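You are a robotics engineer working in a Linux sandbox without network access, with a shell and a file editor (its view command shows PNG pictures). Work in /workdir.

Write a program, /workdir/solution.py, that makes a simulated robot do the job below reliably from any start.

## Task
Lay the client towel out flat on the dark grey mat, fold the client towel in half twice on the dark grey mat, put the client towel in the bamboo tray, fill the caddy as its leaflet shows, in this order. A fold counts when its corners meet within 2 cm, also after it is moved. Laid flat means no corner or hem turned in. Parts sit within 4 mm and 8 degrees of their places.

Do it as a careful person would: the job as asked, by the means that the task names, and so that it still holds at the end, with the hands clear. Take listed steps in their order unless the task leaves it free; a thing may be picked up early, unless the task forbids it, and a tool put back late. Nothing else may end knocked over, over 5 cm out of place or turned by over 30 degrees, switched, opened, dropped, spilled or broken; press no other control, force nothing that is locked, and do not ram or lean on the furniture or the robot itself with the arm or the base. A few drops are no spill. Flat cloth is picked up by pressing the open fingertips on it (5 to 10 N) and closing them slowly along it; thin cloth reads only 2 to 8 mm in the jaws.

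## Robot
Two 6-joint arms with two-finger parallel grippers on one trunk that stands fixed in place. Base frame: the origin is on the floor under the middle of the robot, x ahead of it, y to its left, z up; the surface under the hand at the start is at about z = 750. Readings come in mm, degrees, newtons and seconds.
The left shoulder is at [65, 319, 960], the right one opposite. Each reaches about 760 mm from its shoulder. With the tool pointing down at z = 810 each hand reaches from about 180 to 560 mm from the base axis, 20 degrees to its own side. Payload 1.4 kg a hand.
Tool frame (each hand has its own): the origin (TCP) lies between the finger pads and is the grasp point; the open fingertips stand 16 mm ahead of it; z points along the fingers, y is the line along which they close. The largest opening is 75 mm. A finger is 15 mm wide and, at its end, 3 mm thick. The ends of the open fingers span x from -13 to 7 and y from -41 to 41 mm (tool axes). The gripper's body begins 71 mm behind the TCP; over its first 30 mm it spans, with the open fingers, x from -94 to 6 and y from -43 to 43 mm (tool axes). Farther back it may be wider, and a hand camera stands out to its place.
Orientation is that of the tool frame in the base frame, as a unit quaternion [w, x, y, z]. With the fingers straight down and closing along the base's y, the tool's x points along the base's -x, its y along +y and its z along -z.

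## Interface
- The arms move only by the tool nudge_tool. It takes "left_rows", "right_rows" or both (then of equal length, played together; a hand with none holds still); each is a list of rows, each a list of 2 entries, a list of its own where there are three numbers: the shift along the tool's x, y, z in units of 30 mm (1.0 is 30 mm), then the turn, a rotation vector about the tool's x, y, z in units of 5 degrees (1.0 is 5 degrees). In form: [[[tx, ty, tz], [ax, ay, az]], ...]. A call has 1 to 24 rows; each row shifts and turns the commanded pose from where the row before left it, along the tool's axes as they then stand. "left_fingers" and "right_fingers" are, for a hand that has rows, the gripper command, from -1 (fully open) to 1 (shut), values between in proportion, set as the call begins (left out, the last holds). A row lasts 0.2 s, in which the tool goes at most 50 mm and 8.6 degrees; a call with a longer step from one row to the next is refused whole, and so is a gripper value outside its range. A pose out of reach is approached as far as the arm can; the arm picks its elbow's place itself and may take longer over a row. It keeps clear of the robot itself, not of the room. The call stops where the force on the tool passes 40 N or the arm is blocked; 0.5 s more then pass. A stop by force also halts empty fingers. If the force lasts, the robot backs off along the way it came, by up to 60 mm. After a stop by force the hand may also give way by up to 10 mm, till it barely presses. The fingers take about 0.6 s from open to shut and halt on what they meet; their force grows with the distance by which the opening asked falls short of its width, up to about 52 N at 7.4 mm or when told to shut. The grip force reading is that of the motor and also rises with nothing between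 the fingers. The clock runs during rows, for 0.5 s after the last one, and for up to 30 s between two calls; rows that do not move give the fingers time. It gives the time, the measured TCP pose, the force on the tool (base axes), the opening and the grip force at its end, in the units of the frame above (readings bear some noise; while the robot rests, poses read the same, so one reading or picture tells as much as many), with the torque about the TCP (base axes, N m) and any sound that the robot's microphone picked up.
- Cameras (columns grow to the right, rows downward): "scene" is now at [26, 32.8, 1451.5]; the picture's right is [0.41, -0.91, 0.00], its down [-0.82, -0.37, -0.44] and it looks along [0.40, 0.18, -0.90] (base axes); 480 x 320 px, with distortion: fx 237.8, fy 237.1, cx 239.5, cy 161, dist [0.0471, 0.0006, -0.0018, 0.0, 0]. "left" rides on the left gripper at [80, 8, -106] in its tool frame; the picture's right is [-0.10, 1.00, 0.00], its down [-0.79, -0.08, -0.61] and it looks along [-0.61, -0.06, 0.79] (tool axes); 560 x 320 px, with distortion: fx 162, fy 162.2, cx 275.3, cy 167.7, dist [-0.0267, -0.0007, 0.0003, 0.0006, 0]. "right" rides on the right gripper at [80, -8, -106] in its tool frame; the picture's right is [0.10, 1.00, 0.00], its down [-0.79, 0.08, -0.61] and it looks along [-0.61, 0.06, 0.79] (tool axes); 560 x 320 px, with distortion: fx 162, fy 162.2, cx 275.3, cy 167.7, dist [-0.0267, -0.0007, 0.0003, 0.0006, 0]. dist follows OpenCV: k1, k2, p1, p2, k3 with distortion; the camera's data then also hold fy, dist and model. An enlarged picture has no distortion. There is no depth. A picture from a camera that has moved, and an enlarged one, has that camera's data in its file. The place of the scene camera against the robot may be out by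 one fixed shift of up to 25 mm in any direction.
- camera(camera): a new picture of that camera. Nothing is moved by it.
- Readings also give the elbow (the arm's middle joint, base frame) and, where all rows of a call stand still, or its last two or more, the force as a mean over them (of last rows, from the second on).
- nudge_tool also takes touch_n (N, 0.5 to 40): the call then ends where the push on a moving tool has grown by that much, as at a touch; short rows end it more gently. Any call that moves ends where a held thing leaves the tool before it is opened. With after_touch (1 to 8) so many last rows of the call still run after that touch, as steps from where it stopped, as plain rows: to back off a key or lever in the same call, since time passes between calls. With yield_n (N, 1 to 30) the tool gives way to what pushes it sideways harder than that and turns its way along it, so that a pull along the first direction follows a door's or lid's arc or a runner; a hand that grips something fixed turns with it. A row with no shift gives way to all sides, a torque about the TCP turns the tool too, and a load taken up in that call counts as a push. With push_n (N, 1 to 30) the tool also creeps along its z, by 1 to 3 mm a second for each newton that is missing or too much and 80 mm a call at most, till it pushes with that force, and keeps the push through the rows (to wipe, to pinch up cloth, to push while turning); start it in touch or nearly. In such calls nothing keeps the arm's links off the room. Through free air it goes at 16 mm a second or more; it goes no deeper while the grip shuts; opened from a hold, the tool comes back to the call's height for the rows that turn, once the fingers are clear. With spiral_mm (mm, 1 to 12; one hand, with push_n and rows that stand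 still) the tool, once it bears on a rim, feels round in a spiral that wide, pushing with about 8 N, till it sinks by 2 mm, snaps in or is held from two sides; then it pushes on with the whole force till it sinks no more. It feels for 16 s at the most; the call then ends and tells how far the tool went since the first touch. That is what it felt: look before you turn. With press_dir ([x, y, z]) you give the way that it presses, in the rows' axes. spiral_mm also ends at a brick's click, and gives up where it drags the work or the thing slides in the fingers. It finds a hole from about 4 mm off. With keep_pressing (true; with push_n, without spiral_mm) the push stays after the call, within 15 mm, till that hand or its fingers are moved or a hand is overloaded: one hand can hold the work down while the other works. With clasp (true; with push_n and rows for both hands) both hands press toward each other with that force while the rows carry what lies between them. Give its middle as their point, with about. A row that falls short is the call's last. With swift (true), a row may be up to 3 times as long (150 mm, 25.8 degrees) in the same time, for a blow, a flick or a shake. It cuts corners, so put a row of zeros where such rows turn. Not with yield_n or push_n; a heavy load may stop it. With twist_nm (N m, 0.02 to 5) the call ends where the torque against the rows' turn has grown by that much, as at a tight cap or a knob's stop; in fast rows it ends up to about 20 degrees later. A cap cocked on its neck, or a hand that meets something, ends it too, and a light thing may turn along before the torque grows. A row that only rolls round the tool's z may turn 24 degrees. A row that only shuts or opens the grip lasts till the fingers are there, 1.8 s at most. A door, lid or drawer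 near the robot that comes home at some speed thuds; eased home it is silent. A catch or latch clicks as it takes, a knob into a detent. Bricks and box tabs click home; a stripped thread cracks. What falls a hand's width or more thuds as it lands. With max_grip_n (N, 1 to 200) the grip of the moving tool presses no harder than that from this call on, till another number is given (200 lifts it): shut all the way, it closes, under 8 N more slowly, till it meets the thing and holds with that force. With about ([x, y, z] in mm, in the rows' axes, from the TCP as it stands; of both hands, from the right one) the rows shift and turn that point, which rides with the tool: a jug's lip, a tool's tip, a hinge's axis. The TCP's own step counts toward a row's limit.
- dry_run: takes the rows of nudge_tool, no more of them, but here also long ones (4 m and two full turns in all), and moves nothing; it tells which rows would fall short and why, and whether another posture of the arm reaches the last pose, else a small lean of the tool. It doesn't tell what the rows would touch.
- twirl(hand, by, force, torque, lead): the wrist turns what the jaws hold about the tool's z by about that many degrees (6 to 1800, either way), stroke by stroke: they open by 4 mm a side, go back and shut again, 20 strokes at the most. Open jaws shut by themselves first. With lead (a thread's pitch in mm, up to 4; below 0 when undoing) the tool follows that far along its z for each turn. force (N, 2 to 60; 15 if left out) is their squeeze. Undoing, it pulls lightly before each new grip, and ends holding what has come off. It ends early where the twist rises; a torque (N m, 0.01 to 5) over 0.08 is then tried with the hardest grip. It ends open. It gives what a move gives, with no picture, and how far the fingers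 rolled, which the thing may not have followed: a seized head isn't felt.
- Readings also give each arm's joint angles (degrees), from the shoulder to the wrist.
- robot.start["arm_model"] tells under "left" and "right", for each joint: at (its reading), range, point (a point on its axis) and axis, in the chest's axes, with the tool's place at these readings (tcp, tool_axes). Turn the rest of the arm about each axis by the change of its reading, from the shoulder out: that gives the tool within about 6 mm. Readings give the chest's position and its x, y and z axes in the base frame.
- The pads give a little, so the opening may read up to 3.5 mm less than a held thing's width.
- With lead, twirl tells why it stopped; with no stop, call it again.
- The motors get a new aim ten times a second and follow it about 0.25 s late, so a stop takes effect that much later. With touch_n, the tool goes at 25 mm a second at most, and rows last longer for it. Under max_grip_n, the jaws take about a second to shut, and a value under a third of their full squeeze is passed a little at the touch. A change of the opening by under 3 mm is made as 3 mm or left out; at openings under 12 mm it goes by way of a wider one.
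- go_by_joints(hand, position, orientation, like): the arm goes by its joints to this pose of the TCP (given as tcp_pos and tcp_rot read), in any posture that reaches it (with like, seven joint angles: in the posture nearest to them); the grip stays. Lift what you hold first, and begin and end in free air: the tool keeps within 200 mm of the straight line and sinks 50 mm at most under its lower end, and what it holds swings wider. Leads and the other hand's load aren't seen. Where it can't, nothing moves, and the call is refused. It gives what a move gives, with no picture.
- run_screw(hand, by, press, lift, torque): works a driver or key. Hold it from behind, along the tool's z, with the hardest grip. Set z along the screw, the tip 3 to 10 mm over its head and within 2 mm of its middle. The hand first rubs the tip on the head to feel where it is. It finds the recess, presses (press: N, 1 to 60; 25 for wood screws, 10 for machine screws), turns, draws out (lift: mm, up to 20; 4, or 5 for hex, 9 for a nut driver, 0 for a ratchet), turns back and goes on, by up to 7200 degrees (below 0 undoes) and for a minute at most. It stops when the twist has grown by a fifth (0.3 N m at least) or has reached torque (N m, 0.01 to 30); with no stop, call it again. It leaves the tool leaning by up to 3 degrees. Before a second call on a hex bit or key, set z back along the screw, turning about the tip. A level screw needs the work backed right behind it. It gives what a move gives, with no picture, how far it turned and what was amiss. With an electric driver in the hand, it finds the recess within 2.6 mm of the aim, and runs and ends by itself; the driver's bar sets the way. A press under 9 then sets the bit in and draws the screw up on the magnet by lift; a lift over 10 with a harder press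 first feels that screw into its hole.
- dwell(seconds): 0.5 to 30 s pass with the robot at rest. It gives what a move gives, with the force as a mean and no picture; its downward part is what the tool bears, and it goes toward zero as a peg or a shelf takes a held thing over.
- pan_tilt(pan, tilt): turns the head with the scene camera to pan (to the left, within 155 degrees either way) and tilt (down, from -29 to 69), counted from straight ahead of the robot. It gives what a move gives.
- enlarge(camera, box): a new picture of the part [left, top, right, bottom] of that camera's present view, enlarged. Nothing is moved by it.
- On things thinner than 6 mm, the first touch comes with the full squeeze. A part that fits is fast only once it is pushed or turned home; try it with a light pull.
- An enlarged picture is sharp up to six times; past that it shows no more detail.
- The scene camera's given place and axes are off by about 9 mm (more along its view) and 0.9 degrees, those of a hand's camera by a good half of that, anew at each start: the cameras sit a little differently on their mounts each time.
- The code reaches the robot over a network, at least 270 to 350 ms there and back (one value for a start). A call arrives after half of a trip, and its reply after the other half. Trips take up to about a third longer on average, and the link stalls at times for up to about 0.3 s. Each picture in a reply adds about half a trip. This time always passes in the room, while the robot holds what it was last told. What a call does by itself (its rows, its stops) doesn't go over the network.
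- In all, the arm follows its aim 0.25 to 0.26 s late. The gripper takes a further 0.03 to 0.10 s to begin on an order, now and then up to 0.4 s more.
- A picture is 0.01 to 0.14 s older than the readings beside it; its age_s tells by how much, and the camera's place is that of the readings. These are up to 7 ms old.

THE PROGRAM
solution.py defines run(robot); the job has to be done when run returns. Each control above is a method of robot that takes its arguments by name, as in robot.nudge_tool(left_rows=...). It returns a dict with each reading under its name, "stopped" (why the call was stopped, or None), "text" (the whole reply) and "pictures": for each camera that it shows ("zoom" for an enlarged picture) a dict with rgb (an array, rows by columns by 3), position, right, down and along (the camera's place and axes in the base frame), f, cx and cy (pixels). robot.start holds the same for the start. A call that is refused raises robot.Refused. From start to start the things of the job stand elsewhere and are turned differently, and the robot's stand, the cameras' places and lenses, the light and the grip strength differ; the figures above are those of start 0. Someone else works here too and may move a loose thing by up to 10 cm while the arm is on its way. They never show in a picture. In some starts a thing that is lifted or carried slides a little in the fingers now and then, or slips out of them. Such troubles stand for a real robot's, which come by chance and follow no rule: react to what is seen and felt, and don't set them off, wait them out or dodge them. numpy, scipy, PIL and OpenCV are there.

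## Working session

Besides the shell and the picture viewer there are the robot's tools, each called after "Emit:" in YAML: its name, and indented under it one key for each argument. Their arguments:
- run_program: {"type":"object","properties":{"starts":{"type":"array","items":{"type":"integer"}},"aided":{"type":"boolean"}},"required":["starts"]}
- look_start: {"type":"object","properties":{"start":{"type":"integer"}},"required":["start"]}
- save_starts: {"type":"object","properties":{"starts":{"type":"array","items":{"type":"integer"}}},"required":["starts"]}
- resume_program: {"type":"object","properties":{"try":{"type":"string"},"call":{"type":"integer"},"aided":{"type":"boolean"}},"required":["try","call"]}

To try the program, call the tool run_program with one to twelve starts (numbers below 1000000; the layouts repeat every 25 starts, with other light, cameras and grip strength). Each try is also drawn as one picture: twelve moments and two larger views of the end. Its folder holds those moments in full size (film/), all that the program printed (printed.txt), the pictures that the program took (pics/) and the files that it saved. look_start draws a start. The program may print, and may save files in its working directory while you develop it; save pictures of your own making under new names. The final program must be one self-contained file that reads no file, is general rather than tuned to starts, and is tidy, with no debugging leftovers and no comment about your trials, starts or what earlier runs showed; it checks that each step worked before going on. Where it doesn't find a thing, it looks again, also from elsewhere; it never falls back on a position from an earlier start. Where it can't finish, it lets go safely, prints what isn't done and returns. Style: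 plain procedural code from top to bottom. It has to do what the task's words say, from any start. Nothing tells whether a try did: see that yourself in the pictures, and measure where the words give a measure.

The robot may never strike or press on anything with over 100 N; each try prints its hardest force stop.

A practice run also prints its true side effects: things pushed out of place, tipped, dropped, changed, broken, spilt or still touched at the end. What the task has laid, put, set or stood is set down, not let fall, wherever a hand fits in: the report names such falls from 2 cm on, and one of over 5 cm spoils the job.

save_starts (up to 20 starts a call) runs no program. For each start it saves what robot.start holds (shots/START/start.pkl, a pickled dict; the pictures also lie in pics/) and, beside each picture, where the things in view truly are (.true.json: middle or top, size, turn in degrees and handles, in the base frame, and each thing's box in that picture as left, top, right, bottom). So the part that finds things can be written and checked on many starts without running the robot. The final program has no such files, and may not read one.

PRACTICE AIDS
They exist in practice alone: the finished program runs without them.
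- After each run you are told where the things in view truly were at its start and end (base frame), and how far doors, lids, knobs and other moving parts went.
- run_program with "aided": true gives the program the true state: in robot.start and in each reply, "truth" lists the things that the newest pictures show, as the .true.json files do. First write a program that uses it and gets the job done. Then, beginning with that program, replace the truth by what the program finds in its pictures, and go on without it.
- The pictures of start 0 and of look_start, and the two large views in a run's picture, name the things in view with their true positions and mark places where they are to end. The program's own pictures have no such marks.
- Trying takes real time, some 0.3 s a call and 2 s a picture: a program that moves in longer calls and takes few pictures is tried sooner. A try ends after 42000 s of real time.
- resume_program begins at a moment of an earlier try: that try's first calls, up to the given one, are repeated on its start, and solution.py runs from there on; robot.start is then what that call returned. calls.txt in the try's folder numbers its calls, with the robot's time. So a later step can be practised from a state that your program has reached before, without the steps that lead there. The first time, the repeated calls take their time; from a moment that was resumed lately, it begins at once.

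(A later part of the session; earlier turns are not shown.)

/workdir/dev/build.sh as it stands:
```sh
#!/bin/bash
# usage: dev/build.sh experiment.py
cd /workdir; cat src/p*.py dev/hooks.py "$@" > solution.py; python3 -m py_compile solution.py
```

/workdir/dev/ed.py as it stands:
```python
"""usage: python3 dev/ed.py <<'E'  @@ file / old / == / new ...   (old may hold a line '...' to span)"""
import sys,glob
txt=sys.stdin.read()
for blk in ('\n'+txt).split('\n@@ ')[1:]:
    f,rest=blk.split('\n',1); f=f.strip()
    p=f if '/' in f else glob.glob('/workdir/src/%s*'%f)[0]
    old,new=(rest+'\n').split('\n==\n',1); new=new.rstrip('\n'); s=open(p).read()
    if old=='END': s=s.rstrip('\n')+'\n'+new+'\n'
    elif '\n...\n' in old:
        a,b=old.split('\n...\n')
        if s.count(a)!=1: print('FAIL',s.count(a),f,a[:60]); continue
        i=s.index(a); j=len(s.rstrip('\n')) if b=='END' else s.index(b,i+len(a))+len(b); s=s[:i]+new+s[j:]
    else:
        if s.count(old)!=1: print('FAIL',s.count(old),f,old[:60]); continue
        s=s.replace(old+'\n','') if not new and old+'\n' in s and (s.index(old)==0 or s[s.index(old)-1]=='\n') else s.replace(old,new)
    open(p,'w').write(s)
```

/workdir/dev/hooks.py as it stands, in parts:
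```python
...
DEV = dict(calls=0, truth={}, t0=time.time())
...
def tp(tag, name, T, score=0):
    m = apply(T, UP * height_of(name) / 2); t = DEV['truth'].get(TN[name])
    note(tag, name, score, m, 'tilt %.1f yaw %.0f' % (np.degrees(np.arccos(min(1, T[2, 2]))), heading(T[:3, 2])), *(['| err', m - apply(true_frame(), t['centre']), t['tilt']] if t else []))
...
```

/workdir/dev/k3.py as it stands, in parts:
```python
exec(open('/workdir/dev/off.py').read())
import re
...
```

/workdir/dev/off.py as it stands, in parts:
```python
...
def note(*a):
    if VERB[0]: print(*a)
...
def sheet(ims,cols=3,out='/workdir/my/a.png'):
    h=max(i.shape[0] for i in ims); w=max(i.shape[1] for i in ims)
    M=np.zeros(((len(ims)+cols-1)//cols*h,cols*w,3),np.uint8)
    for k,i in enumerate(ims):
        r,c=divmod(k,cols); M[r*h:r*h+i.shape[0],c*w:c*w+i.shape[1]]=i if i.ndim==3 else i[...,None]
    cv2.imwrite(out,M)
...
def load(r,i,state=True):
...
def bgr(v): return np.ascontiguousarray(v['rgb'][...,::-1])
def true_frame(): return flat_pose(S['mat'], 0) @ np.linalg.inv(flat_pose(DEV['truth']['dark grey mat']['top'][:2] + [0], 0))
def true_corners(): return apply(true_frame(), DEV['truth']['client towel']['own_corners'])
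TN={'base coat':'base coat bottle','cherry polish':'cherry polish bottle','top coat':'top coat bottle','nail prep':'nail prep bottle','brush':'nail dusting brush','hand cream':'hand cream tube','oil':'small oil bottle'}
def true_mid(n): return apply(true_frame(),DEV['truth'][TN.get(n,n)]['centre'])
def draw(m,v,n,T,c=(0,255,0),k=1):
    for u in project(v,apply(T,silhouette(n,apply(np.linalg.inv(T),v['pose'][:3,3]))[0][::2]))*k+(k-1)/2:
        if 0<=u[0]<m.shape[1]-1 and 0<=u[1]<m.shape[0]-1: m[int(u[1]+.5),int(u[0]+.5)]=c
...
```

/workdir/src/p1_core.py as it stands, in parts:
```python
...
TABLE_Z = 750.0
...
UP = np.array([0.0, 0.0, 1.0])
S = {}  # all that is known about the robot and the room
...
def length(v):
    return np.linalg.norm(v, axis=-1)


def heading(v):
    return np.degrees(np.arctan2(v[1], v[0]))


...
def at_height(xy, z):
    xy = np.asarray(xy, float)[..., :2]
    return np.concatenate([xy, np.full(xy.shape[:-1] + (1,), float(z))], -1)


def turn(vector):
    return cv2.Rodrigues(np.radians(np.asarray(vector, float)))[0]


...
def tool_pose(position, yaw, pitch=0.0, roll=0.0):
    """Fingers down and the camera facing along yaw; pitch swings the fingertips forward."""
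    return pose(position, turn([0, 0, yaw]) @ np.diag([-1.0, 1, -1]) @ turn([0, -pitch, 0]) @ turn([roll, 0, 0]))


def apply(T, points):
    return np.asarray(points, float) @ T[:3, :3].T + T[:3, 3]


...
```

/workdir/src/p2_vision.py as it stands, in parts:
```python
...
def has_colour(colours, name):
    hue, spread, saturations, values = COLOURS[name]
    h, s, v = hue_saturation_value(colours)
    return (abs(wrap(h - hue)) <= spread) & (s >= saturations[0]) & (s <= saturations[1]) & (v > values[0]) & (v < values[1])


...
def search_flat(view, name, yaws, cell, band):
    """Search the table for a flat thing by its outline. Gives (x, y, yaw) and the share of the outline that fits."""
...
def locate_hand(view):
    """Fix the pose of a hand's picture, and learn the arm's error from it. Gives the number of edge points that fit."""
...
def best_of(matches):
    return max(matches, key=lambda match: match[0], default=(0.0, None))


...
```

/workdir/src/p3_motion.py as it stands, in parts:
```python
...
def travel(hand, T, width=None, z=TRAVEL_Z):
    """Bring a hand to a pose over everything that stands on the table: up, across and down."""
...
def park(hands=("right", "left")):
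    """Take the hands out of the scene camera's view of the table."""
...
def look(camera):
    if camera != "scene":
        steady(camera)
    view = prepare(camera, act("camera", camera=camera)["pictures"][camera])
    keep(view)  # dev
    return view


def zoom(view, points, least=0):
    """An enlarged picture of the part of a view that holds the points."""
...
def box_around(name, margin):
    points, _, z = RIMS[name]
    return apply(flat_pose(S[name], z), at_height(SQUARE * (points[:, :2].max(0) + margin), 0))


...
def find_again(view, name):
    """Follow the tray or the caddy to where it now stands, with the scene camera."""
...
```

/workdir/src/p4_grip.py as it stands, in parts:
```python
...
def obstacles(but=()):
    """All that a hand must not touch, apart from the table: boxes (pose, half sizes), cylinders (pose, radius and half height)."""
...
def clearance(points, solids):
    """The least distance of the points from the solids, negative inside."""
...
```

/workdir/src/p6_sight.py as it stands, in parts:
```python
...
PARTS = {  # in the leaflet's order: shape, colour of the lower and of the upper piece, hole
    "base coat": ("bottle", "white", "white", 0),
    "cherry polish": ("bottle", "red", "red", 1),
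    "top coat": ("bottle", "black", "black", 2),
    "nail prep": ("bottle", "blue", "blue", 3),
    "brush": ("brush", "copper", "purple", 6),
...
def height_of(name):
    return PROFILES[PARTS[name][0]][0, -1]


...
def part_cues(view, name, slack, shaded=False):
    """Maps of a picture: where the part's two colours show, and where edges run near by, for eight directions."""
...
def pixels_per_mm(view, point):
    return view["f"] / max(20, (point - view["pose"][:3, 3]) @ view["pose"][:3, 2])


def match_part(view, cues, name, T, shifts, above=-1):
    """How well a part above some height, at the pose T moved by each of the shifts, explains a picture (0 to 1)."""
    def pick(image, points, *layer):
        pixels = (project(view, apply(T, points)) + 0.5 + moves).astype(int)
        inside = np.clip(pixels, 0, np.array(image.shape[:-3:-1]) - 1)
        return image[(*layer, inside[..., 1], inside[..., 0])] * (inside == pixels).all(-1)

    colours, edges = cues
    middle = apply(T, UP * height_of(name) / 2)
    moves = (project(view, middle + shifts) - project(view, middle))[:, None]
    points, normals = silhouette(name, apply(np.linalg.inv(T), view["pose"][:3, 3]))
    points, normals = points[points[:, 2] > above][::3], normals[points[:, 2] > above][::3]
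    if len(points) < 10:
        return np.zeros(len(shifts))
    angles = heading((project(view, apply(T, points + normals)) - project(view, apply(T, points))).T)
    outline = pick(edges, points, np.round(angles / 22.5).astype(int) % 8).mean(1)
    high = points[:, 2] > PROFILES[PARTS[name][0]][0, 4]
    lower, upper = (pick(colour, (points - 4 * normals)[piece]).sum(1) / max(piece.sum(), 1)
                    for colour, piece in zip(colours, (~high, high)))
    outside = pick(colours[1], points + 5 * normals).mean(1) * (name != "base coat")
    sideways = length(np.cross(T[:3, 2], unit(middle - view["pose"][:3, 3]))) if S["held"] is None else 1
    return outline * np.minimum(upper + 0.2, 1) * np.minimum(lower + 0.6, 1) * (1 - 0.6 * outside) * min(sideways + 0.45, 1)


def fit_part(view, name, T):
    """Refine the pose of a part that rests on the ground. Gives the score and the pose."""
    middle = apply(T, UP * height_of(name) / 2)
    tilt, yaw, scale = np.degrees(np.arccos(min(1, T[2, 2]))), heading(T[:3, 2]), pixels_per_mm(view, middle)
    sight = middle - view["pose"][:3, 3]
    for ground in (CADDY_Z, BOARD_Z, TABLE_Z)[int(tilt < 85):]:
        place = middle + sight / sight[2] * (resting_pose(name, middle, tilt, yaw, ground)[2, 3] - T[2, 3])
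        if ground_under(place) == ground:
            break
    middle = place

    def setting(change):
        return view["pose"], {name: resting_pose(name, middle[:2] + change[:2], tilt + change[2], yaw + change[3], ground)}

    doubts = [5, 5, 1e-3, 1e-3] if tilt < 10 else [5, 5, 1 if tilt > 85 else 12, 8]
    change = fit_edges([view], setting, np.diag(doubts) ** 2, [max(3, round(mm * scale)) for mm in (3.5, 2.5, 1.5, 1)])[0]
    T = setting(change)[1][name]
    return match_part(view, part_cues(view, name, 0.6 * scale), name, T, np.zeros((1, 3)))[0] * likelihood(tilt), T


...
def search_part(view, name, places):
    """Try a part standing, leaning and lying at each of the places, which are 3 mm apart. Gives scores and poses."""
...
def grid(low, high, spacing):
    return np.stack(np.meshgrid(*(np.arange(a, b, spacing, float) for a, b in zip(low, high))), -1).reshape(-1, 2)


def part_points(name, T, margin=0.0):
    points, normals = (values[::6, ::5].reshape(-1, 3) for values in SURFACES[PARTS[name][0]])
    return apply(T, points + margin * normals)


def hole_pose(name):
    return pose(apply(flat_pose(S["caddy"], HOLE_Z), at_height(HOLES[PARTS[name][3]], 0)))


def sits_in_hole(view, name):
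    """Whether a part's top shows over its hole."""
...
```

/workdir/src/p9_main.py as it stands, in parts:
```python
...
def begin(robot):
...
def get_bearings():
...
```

View /workdir/my/a.png

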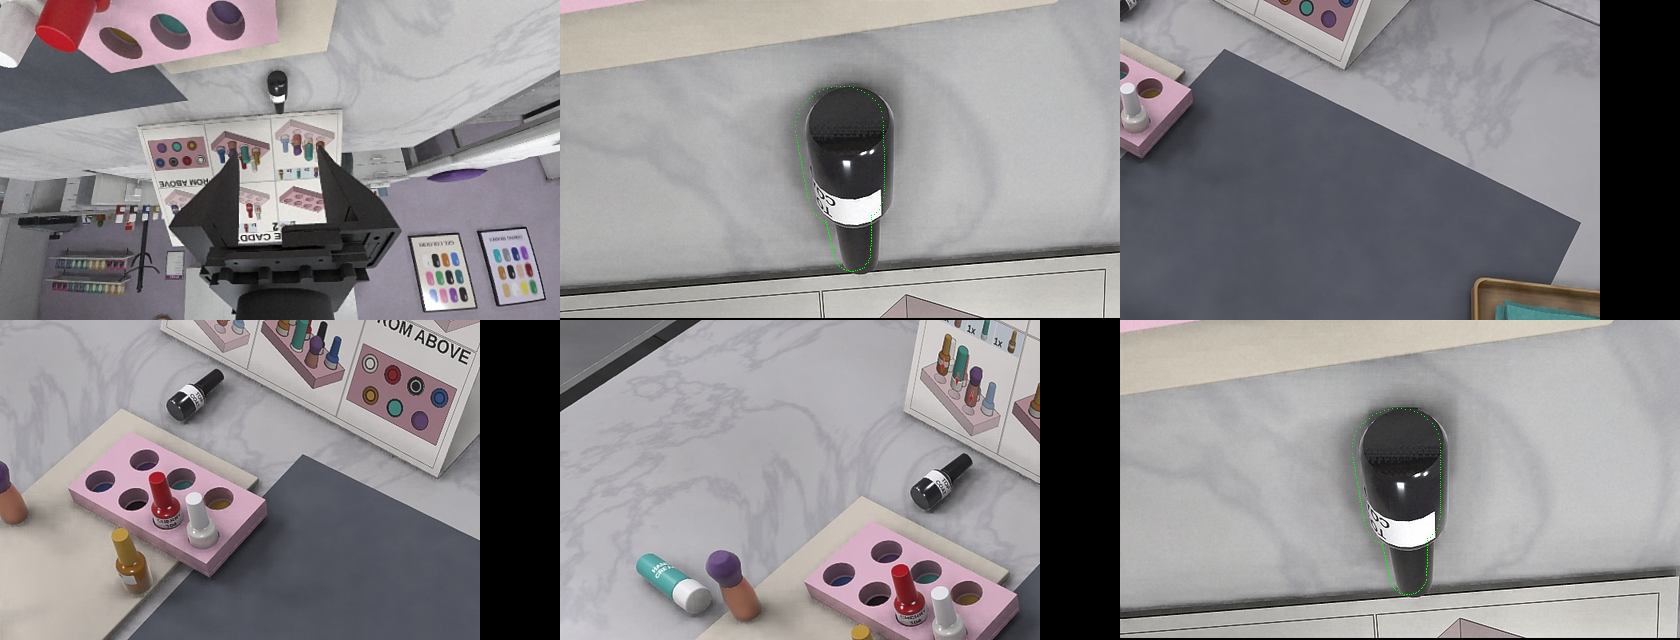

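```bash
cd /workdir && cat > dev/y1.py <<'E'
exec(open('/workdir/dev/off.py').read())
import inspect
src=open('/workdir/src/p6_sight.py').read()
a=src.index('def match_part'); b=src.index('def fit_part')
exec(src[a:b].replace('    return outline *','    if len(shifts)==1: print("   ",np.round([outline[0],upper[0],lower[0],outside[0],sideways],2)*100, T[:3,3], heading(T[:3,2]))\n    return outline *'))
ims=[]
for r,i in (('80_117',1176),('80_117',1193)):
    v=load(r,i); name='top coat'; T=S['parts'][name]
    middle = apply(T, UP * height_of(name) / 2)[:2]
    score, T = best_of([fit_part(v, name, T)] + search_part(v, name, grid(middle - 24, middle + 25, 3)))
    m=bgr(v); draw(m,v,name,T); ims.append(m)
    c,e=part_cues(v,name,0.6*pixels_per_mm(v,T[:3,3])); ims+= [(c[1]*255).astype(np.uint8),(e.max(0)*255).astype(np.uint8)]
sheet(ims,3)
E
python3 dev/y1.py
```

```text
    [81. 20. 39.  0. 59.] [547.  631.3 764.5] -2.5130716240627926
    [26.  0.  0.  4. 87.] [608.6 638.8 754. ] 0.0
    [34.  0. 14.  6. 91.] [576.7 638.8 765.9] 0.0
    [35.  0. 13.  6. 92.] [577.8 630.6 765.9] 14.999999999999998
    [27.  0. 14.  4. 95.] [581.  622.9 765.9] 29.999999999999996
    [25.  0. 11.  6. 98.] [586.  616.2 765.9] 44.99999999999999
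    [ 25.   0.   3.   4. 100.] [592.7 611.2 765.9] 59.99999999999999
    [31.  0.  9.  2. 99.] [600.4 608.  765.9] 75.0
    [38.  0.  3.  0. 96.] [608.6 606.9 765.9] 90.0
    [41.  0.  3.  0. 88.] [616.9 608.  765.9] 105.00000000000001
    [36.  0.  3.  0. 76.] [624.6 611.2 765.9] 119.99999999999999
    [31.  0.  3.  2. 61.] [631.2 616.2 765.9] 135.0
    [38.  0.  3.  9. 43.] [636.3 622.9 765.9] 150.0
    [32.  0.  0.  2. 23.] [639.5 630.6 765.9] 165.0
    [24.  0.  0.  3.  8.] [640.6 638.8 765.9] 180.0
    [31.  0.  0.  2. 24.] [639.5 647.1 765.9] -165.00000000000003
    [45.  0.  0.  0. 44.] [636.3 654.8 765.9] -149.99999999999997
    [40.  0.  0.  2. 62.] [631.2 661.4 765.9] -135.00000000000003
    [38.  0.  0.  0. 77.] [624.6 666.5 765.9] -120.00000000000001
    [32.  0.  0.  1. 88.] [616.9 669.7 765.9] -105.0
    [25.  0.  0.  1. 96.] [608.6 670.8 765.9] -90.00000000000001
    [27.  0.  0.  2. 99.] [600.4 669.7 765.9] -75.00000000000003
    [ 27.   0.   0.   3. 100.] [592.7 666.5 765.9] -59.99999999999999
    [30.  0.  0.  0. 98.] [586.  661.4 765.9] -45.000000000000014
    [29.  0.  0.  9. 95.] [581.  654.8 765.9] -30.00000000000003
    [27.  0. 13.  9. 92.] [577.8 647.1 765.9] -14.999999999999996
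    [47.  0. 31. 10. 55.] [569.6 638.8 768.5] 0.0
    [52.  0. 23.  8. 57.] [570.2 632.1 768.5] 10.0
    [50.  0. 11.  8. 62.] [572.  625.5 768.5] 20.0
    [48.  0. 17.  8. 70.] [574.8 619.3 768.5] 29.999999999999996
    [55.  0. 17. 11. 77.] [578.7 613.8 768.5] 40.0
    [50.  0.  3.  9. 85.] [583.6 609.  768.5] 50.0
    [56.  0.  0.  9. 91.] [589.1 605.1 768.5] 59.99999999999999
    [62.  0.  0.  9. 96.] [595.3 602.2 768.5] 70.0
    [58.  0.  0.  6. 99.] [601.9 600.4 768.5] 80.0
    [ 50.   0.   3.   6. 100.] [608.6 599.8 768.5] 90.0
    [44.  0.  0.  4. 99.] [615.4 600.4 768.5] 100.0
    [44.  0.  0.  3. 96.] [622.  602.2 768.5] 110.0
    [41.  0.  0.  3. 91.] [628.1 605.1 768.5] 119.99999999999999
    [45.  0.  3.  0. 84.] [633.7 609.  768.5] 130.0
    [36.  0.  6.  0. 77.] [638.5 613.8 768.5] 140.0
    [28.  0.  3.  0. 69.] [642.4 619.3 768.5] 150.0
    [39.  0.  3. 11. 62.] [645.3 625.5 768.5] 160.0
    [46.  0.  3.  8. 57.] [647.  632.1 768.5] 170.0
    [45. 42.  3. 13. 55.] [647.6 638.8 768.5] 180.0
    [46. 50.  0. 11. 57.] [647.  645.6 768.5] -170.0
    [46. 30.  3. 11. 62.] [645.3 652.2 768.5] -160.00000000000003
    [52. 29.  0. 10. 70.] [642.4 658.3 768.5] -149.99999999999997
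    [48.  7.  0. 11. 77.] [638.5 663.9 768.5] -140.0
    [47.  3.  0.  8. 85.] [633.7 668.7 768.5] -130.0
    [45.  0.  0.  4. 91.] [628.1 672.6 768.5] -120.00000000000001
    [47.  3.  0.  0. 96.] [622.  675.5 768.5] -109.99999999999999
    [42.  0.  0.  0. 99.] [615.4 677.2 768.5] -100.0
    [ 54.  10.   0.   0. 100.] [608.6 677.8 768.5] -90.00000000000001
    [56. 10.  0.  0. 99.] [601.9 677.2 768.5] -80.00000000000003
    [55. 10.  0.  1. 96.] [595.3 675.5 768.5] -69.99999999999999
    [55.  6.  0.  3. 91.] [589.1 672.6 768.5] -59.99999999999999
    [51.  3.  0.  3. 84.] [583.6 668.7 768.5] -50.00000000000001
    [42.  0.  3. 11. 77.] [578.7 663.9 768.5] -40.00000000000002
    [40.  4.  3. 13. 69.] [574.8 658.3 768.5] -30.00000000000003
    [41.  4.  9. 15. 62.] [572.  652.2 768.5] -19.999999999999993
    [44.  0. 29. 12. 57.] [570.2 645.6 768.5] -10.000000000000002
    [46. 92. 11.  8. 59.] [630.  620.4 764.5] 174.30731398513774
    [52. 50. 17. 13. 61.] [618.2 621.6 764.5] 173.9670628344155
    [35. 78. 14. 13. 60.] [630.5 642.7 764.5] -173.72291675830394
    [83. 12. 31.  0. 60.] [546.8 630.3 764.5] -2.4070005311006297
    [36.  0.  0.  9. 84.] [578.6 605.8 754. ] 0.0
    [37.  0.  0. 10. 94.] [546.6 605.8 765.9] 0.0
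    [28.  0.  0.  4. 95.] [547.7 597.5 765.9] 14.999999999999998
    [32.  0.  0.  0. 98.] [550.9 589.8 765.9] 29.999999999999996
    [ 37.   0.   0.   0. 100.] [556.  583.2 765.9] 44.99999999999999
    [ 38.   0.   0.   0. 100.] [562.6 578.1 765.9] 59.99999999999999
    [47.  3.  0.  0. 97.] [570.3 574.9 765.9] 75.0
    [46.  0.  0.  3. 91.] [578.6 573.9 765.9] 90.0
    [40.  0.  0.  2. 80.] [586.9 574.9 765.9] 105.00000000000001
    [45.  0.  0.  2. 67.] [594.6 578.1 765.9] 119.99999999999999
    [53.  0.  0.  0. 50.] [601.2 583.2 765.9] 135.0
    [53.  0.  0.  2. 30.] [606.3 589.8 765.9] 150.0
    [33.  0.  0.  2.  9.] [609.4 597.5 765.9] 165.0
    [40.  0.  3.  0. 13.] [610.5 605.8 765.9] 180.0
    [54.  0.  0.  0. 34.] [609.4 614.1 765.9] -165.00000000000003
    [56.  0.  3.  5. 53.] [606.3 621.8 765.9] -149.99999999999997
    [52.  4.  3.  5. 69.] [601.2 628.4 765.9] -135.00000000000003
    [47.  0. 11.  5. 83.] [594.6 633.5 765.9] -120.00000000000001
    [45.  0. 19.  6. 92.] [586.9 636.7 765.9] -105.0
    [37.  0. 17.  8. 98.] [578.6 637.7 765.9] -90.00000000000001
    [ 33.   0.  23.   8. 100.] [570.3 636.7 765.9] -75.00000000000003
    [36.  0. 24.  4. 99.] [562.6 633.5 765.9] -59.99999999999999
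    [35.  3. 30.  7. 97.] [556.  628.4 765.9] -45.000000000000014
    [33.  0. 19.  7. 95.] [550.9 621.8 765.9] -30.00000000000003
    [38.  0. 18. 10. 93.] [547.7 614.1 765.9] -14.999999999999996
    [53.  0.  0. 15. 62.] [539.6 605.8 768.5] 0.0
    [59.  0.  0. 11. 66.] [540.2 599.  768.5] 10.0
    [52.  0.  0.  8. 72.] [541.9 592.5 768.5] 20.0
    [48.  4.  0.  5. 78.] [544.8 586.3 768.5] 29.999999999999996
    [55. 24.  0. 11. 85.] [548.7 580.7 768.5] 40.0
    [45.  6.  0.  9. 91.] [553.5 575.9 768.5] 50.0
    [37. 13.  0.  9. 96.] [559.1 572.  768.5] 59.99999999999999
    [36.  7.  0.  9. 99.] [565.2 569.1 768.5] 70.0
    [ 40.  13.   0.   9. 100.] [571.8 567.4 768.5] 80.0
    [42. 16.  0.  9. 99.] [578.6 566.8 768.5] 90.0
    [38. 23.  0. 12. 97.] [585.4 567.4 768.5] 100.0
    [44. 26.  0.  9. 92.] [591.9 569.1 768.5] 110.0
    [49. 61.  0.  4. 87.] [598.1 572.  768.5] 119.99999999999999
    [50. 60.  0.  2. 80.] [603.7 575.9 768.5] 130.0
    [48. 52.  0.  9. 73.] [608.5 580.7 768.5] 140.0
    [47. 41.  6. 11. 67.] [612.4 586.3 768.5] 150.0
    [45. 19.  0. 10. 62.] [615.2 592.5 768.5] 160.0
    [51.  0.  0. 16. 61.] [617.  599.  768.5] 170.0
    [63.  0.  0. 15. 62.] [617.6 605.8 768.5] 180.0
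    [44.  0.  0. 13. 66.] [617.  612.6 768.5] -170.0
    [39.  0.  3.  9. 72.] [615.2 619.1 768.5] -160.00000000000003
    [41.  0.  3.  9. 78.] [612.4 625.3 768.5] -149.99999999999997
    [41.  0.  0.  9. 85.] [608.5 630.9 768.5] -140.0
    [41.  0. 11. 10. 91.] [603.7 635.7 768.5] -130.0
    [39.  0. 17. 12. 96.] [598.1 639.6 768.5] -120.00000000000001
    [39.  0. 17.  6. 99.] [591.9 642.4 768.5] -109.99999999999999
    [ 41.   0.  19.  11. 100.] [585.4 644.2 768.5] -100.0
    [47.  0. 19. 10. 99.] [578.6 644.8 768.5] -90.00000000000001
    [47.  0. 14.  7. 97.] [571.8 644.2 768.5] -80.00000000000003
    [47.  0. 30.  1. 92.] [565.2 642.4 768.5] -69.99999999999999
    [39.  0. 27.  5. 87.] [559.1 639.6 768.5] -59.99999999999999
    [43.  0. 31.  2. 80.] [553.5 635.7 768.5] -50.00000000000001
    [46.  0. 29.  0. 73.] [548.7 630.9 768.5] -40.00000000000002
    [44.  0. 14.  6. 67.] [544.8 625.3 768.5] -30.00000000000003
    [48.  0. 20. 13. 62.] [541.9 619.1 768.5] -19.999999999999993
    [45.  0. 14. 10. 61.] [540.2 612.6 768.5] -10.000000000000002
    [46. 81. 11.  5. 60.] [628.8 619.5 764.5] 173.60513346102752
```

View /workdir/my/a.png

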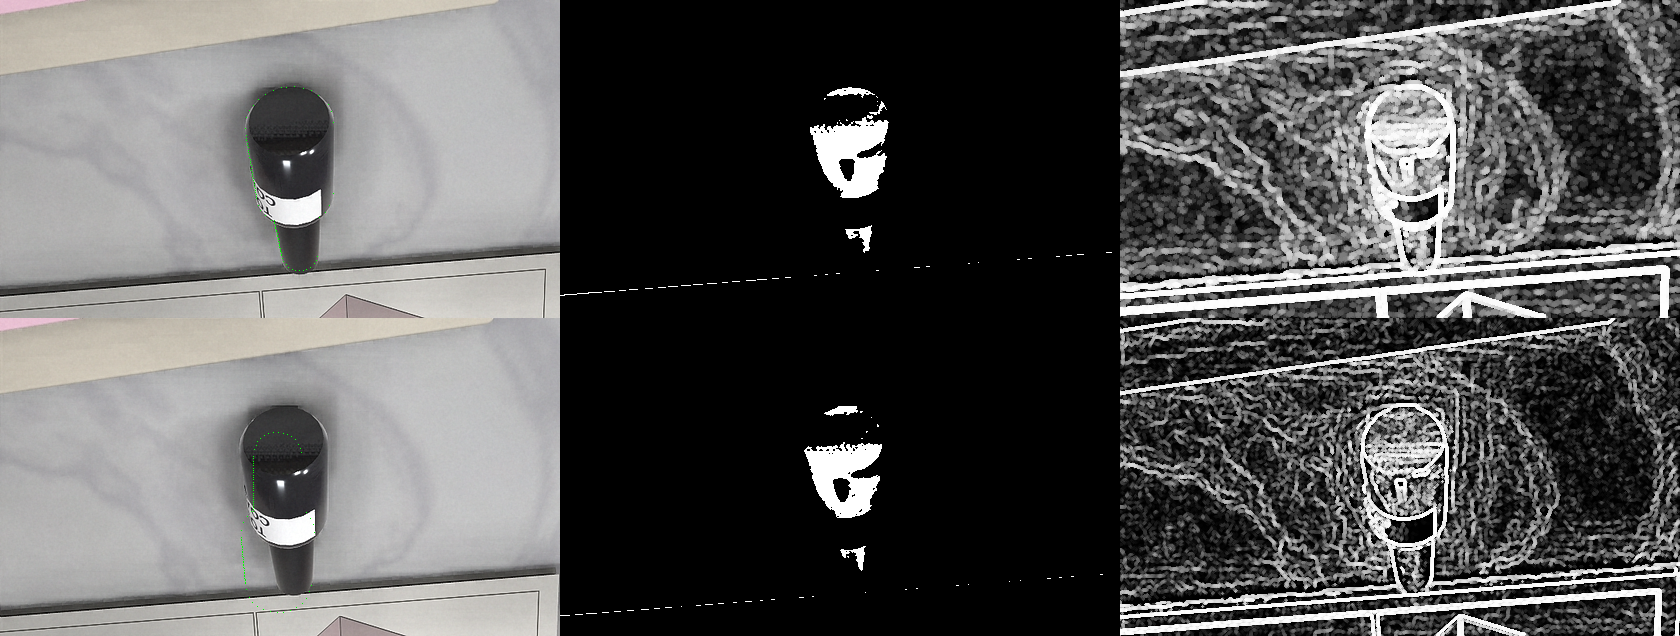

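```bash
cd /workdir && python3 dev/ed.py <<'E'
@@ p2
    "black": (0, 180, (0, .45), (0, .33)),
==
    "black": (0, 180, (0, .45), (0, .33)),
    "dark": (0, 180, (0, .45), (0, .43)),
@@ p2
    half = int((length(points).max() + band) / cell) + 2
...
        score = cv2.filter2D
==
    half = int((length(points).max() + band) / cell) + 2
    best = (None, -1.0)
    for yaw in yaws:
        kernel = np.zeros((2 * half + 1, 2 * half + 1), np.float32)
        for inset in (band, -band, 40)[:2 + (name == "board")]:
            cells = np.round((points - inset * normals) @ turn([0, 0, yaw]).T / cell).astype(int) + half
            np.add.at(kernel, (cells[:, 0], cells[:, 1]), np.sign(inset) / len(points))
        score = cv2.filter2D
@@ p6
    colours = ["grey" if shaded and colour == "white" else colour for colour in PARTS[name][1:3]]
    return [has_colour(view["image"], colour).astype(np.float32) for colour in colours], np.array(edges)
==
    looser = {"white": "grey"} if shaded else {"black": "dark"} if np.percentile(view["bare"], 35) > 0.75 else {}
    return [has_colour(view["image"], looser.get(colour, colour)).astype(np.float32) for colour in PARTS[name][1:3]], np.array(edges)
@@ p6
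def find_parts():
...
def sight_part(name, T):
==
def search_table(view, strips, scores):
    """Search strips of the table for the parts that are not yet sure, and keep the matches that beat their scores so far."""
    y = S["mat"][1]
    areas = [grid((x, y + left), (x + 225, y + left + 250), 3) for x in strips for left in (-130, 110, 350)]
    tiles = [zoom(view, [at_height(places, z) for z in (TABLE_Z - 30, TABLE_Z + 110)]) for places in areas]
    for name in doubtful(scores):
        matches = [(score, T) for tile, places in zip(tiles, areas) for score, T in search_part(tile, name, places)
                   if clearance(part_points(name, T), obstacles([name, "towel", "board"])) > -5]
        matches.sort(key=lambda match: -match[0])
        matches = [match for match in matches[:6] if match[0] > (0.7 if name == "base coat" else 0.85) * matches[0][0]]
        note("   rough", name, [(round(s, 2), T[:2, 3].round()) for s, T in matches])  # dev
        if any(length(T[:3, 3] - matches[0][1][:3, 3]) > 5 for _, T in matches):
            matches = [fit_part(zoom(view, part_points(name, T)), name, T) for _, T in matches]
            note("   close", [round(s, 2) for s, T in matches])  # dev
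        score, T = best_of(matches)
        if T is not None: tp("found " + view["camera"], name, T, score)  # dev
        if score > scores[name]:
            S["parts"][name], scores[name] = T, score


def doubtful(scores):
    if DEV.get("all"): return list(scores)  # dev
    return [name for name, score in scores.items() if score < (0.65 if name == "base coat" else 0.45)]


def find_parts():
    """Find the caddy and all its parts with the scene camera and, where that leaves doubts, with the left hand's."""
    park()
    view = look("scene")
    find_again(view, "caddy")
    S["board"] = search_flat(view, "board", range(-60, 61, 2), 3, 6)[0]
    close = zoom(view, [box_around("caddy", 10) + z * UP for z in (0, 70)])
    S["parts"] = {name: hole_pose(name) for name in PARTS if sits_in_hole(close, name)}
    S["placed"] = set(S["parts"])
    scores = {name: 0.33 for name in reversed(PARTS) if name not in S["placed"]}
    if scores:
        search_table(view, (170, 385), scores)
    for strip, x, z, pitch in ((170, 260, 1030, 0), (385, 400, 1010, 15)):
        if doubtful(scores):
            travel("left", tool_pose([x, S["mat"][1] + 330, z], 0, pitch), width=75)
            view = look("left")
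            locate_hand(view)
            search_table(view, [strip], scores)


def sight_part(name, T):
E
cat > dev/y2.py <<'E'

def run(robot):
    begin(robot)
    try:
        get_bearings(); DEV['all'] = True
        find_parts()
        for n in S['parts']: tp('FINAL', n, S['parts'][n])
        t = DEV['truth']['caddy board']; note('BOARD', S['board'][:2] - apply(true_frame(), t.get('centre') or t['top'])[:2], S['board'][2], t)
        note('TRUTH', [v for k, v in DEV['truth'].items() if 'leaf' in k])
    except Exception:
        note(traceback.format_exc()[-700:])
E
dev/build.sh dev/y2.py; grep -h TROUBLE runs/080_start112/log.txt | cut -c1-150
```

```text
71|140s TROUBLE the base coat is not where it was
101|206s TROUBLE the base coat is not where it was
131|273s TROUBLE the base coat is not where it was
162|341s TROUBLE the base coat is not where it was
193|409s TROUBLE the base coat is not where it was
591|1236s TROUBLE the fingers met something on their way to the base coat
624|1302s TROUBLE the base coat is not where it was
924|1791s TROUBLE the base coat is not where it was
```

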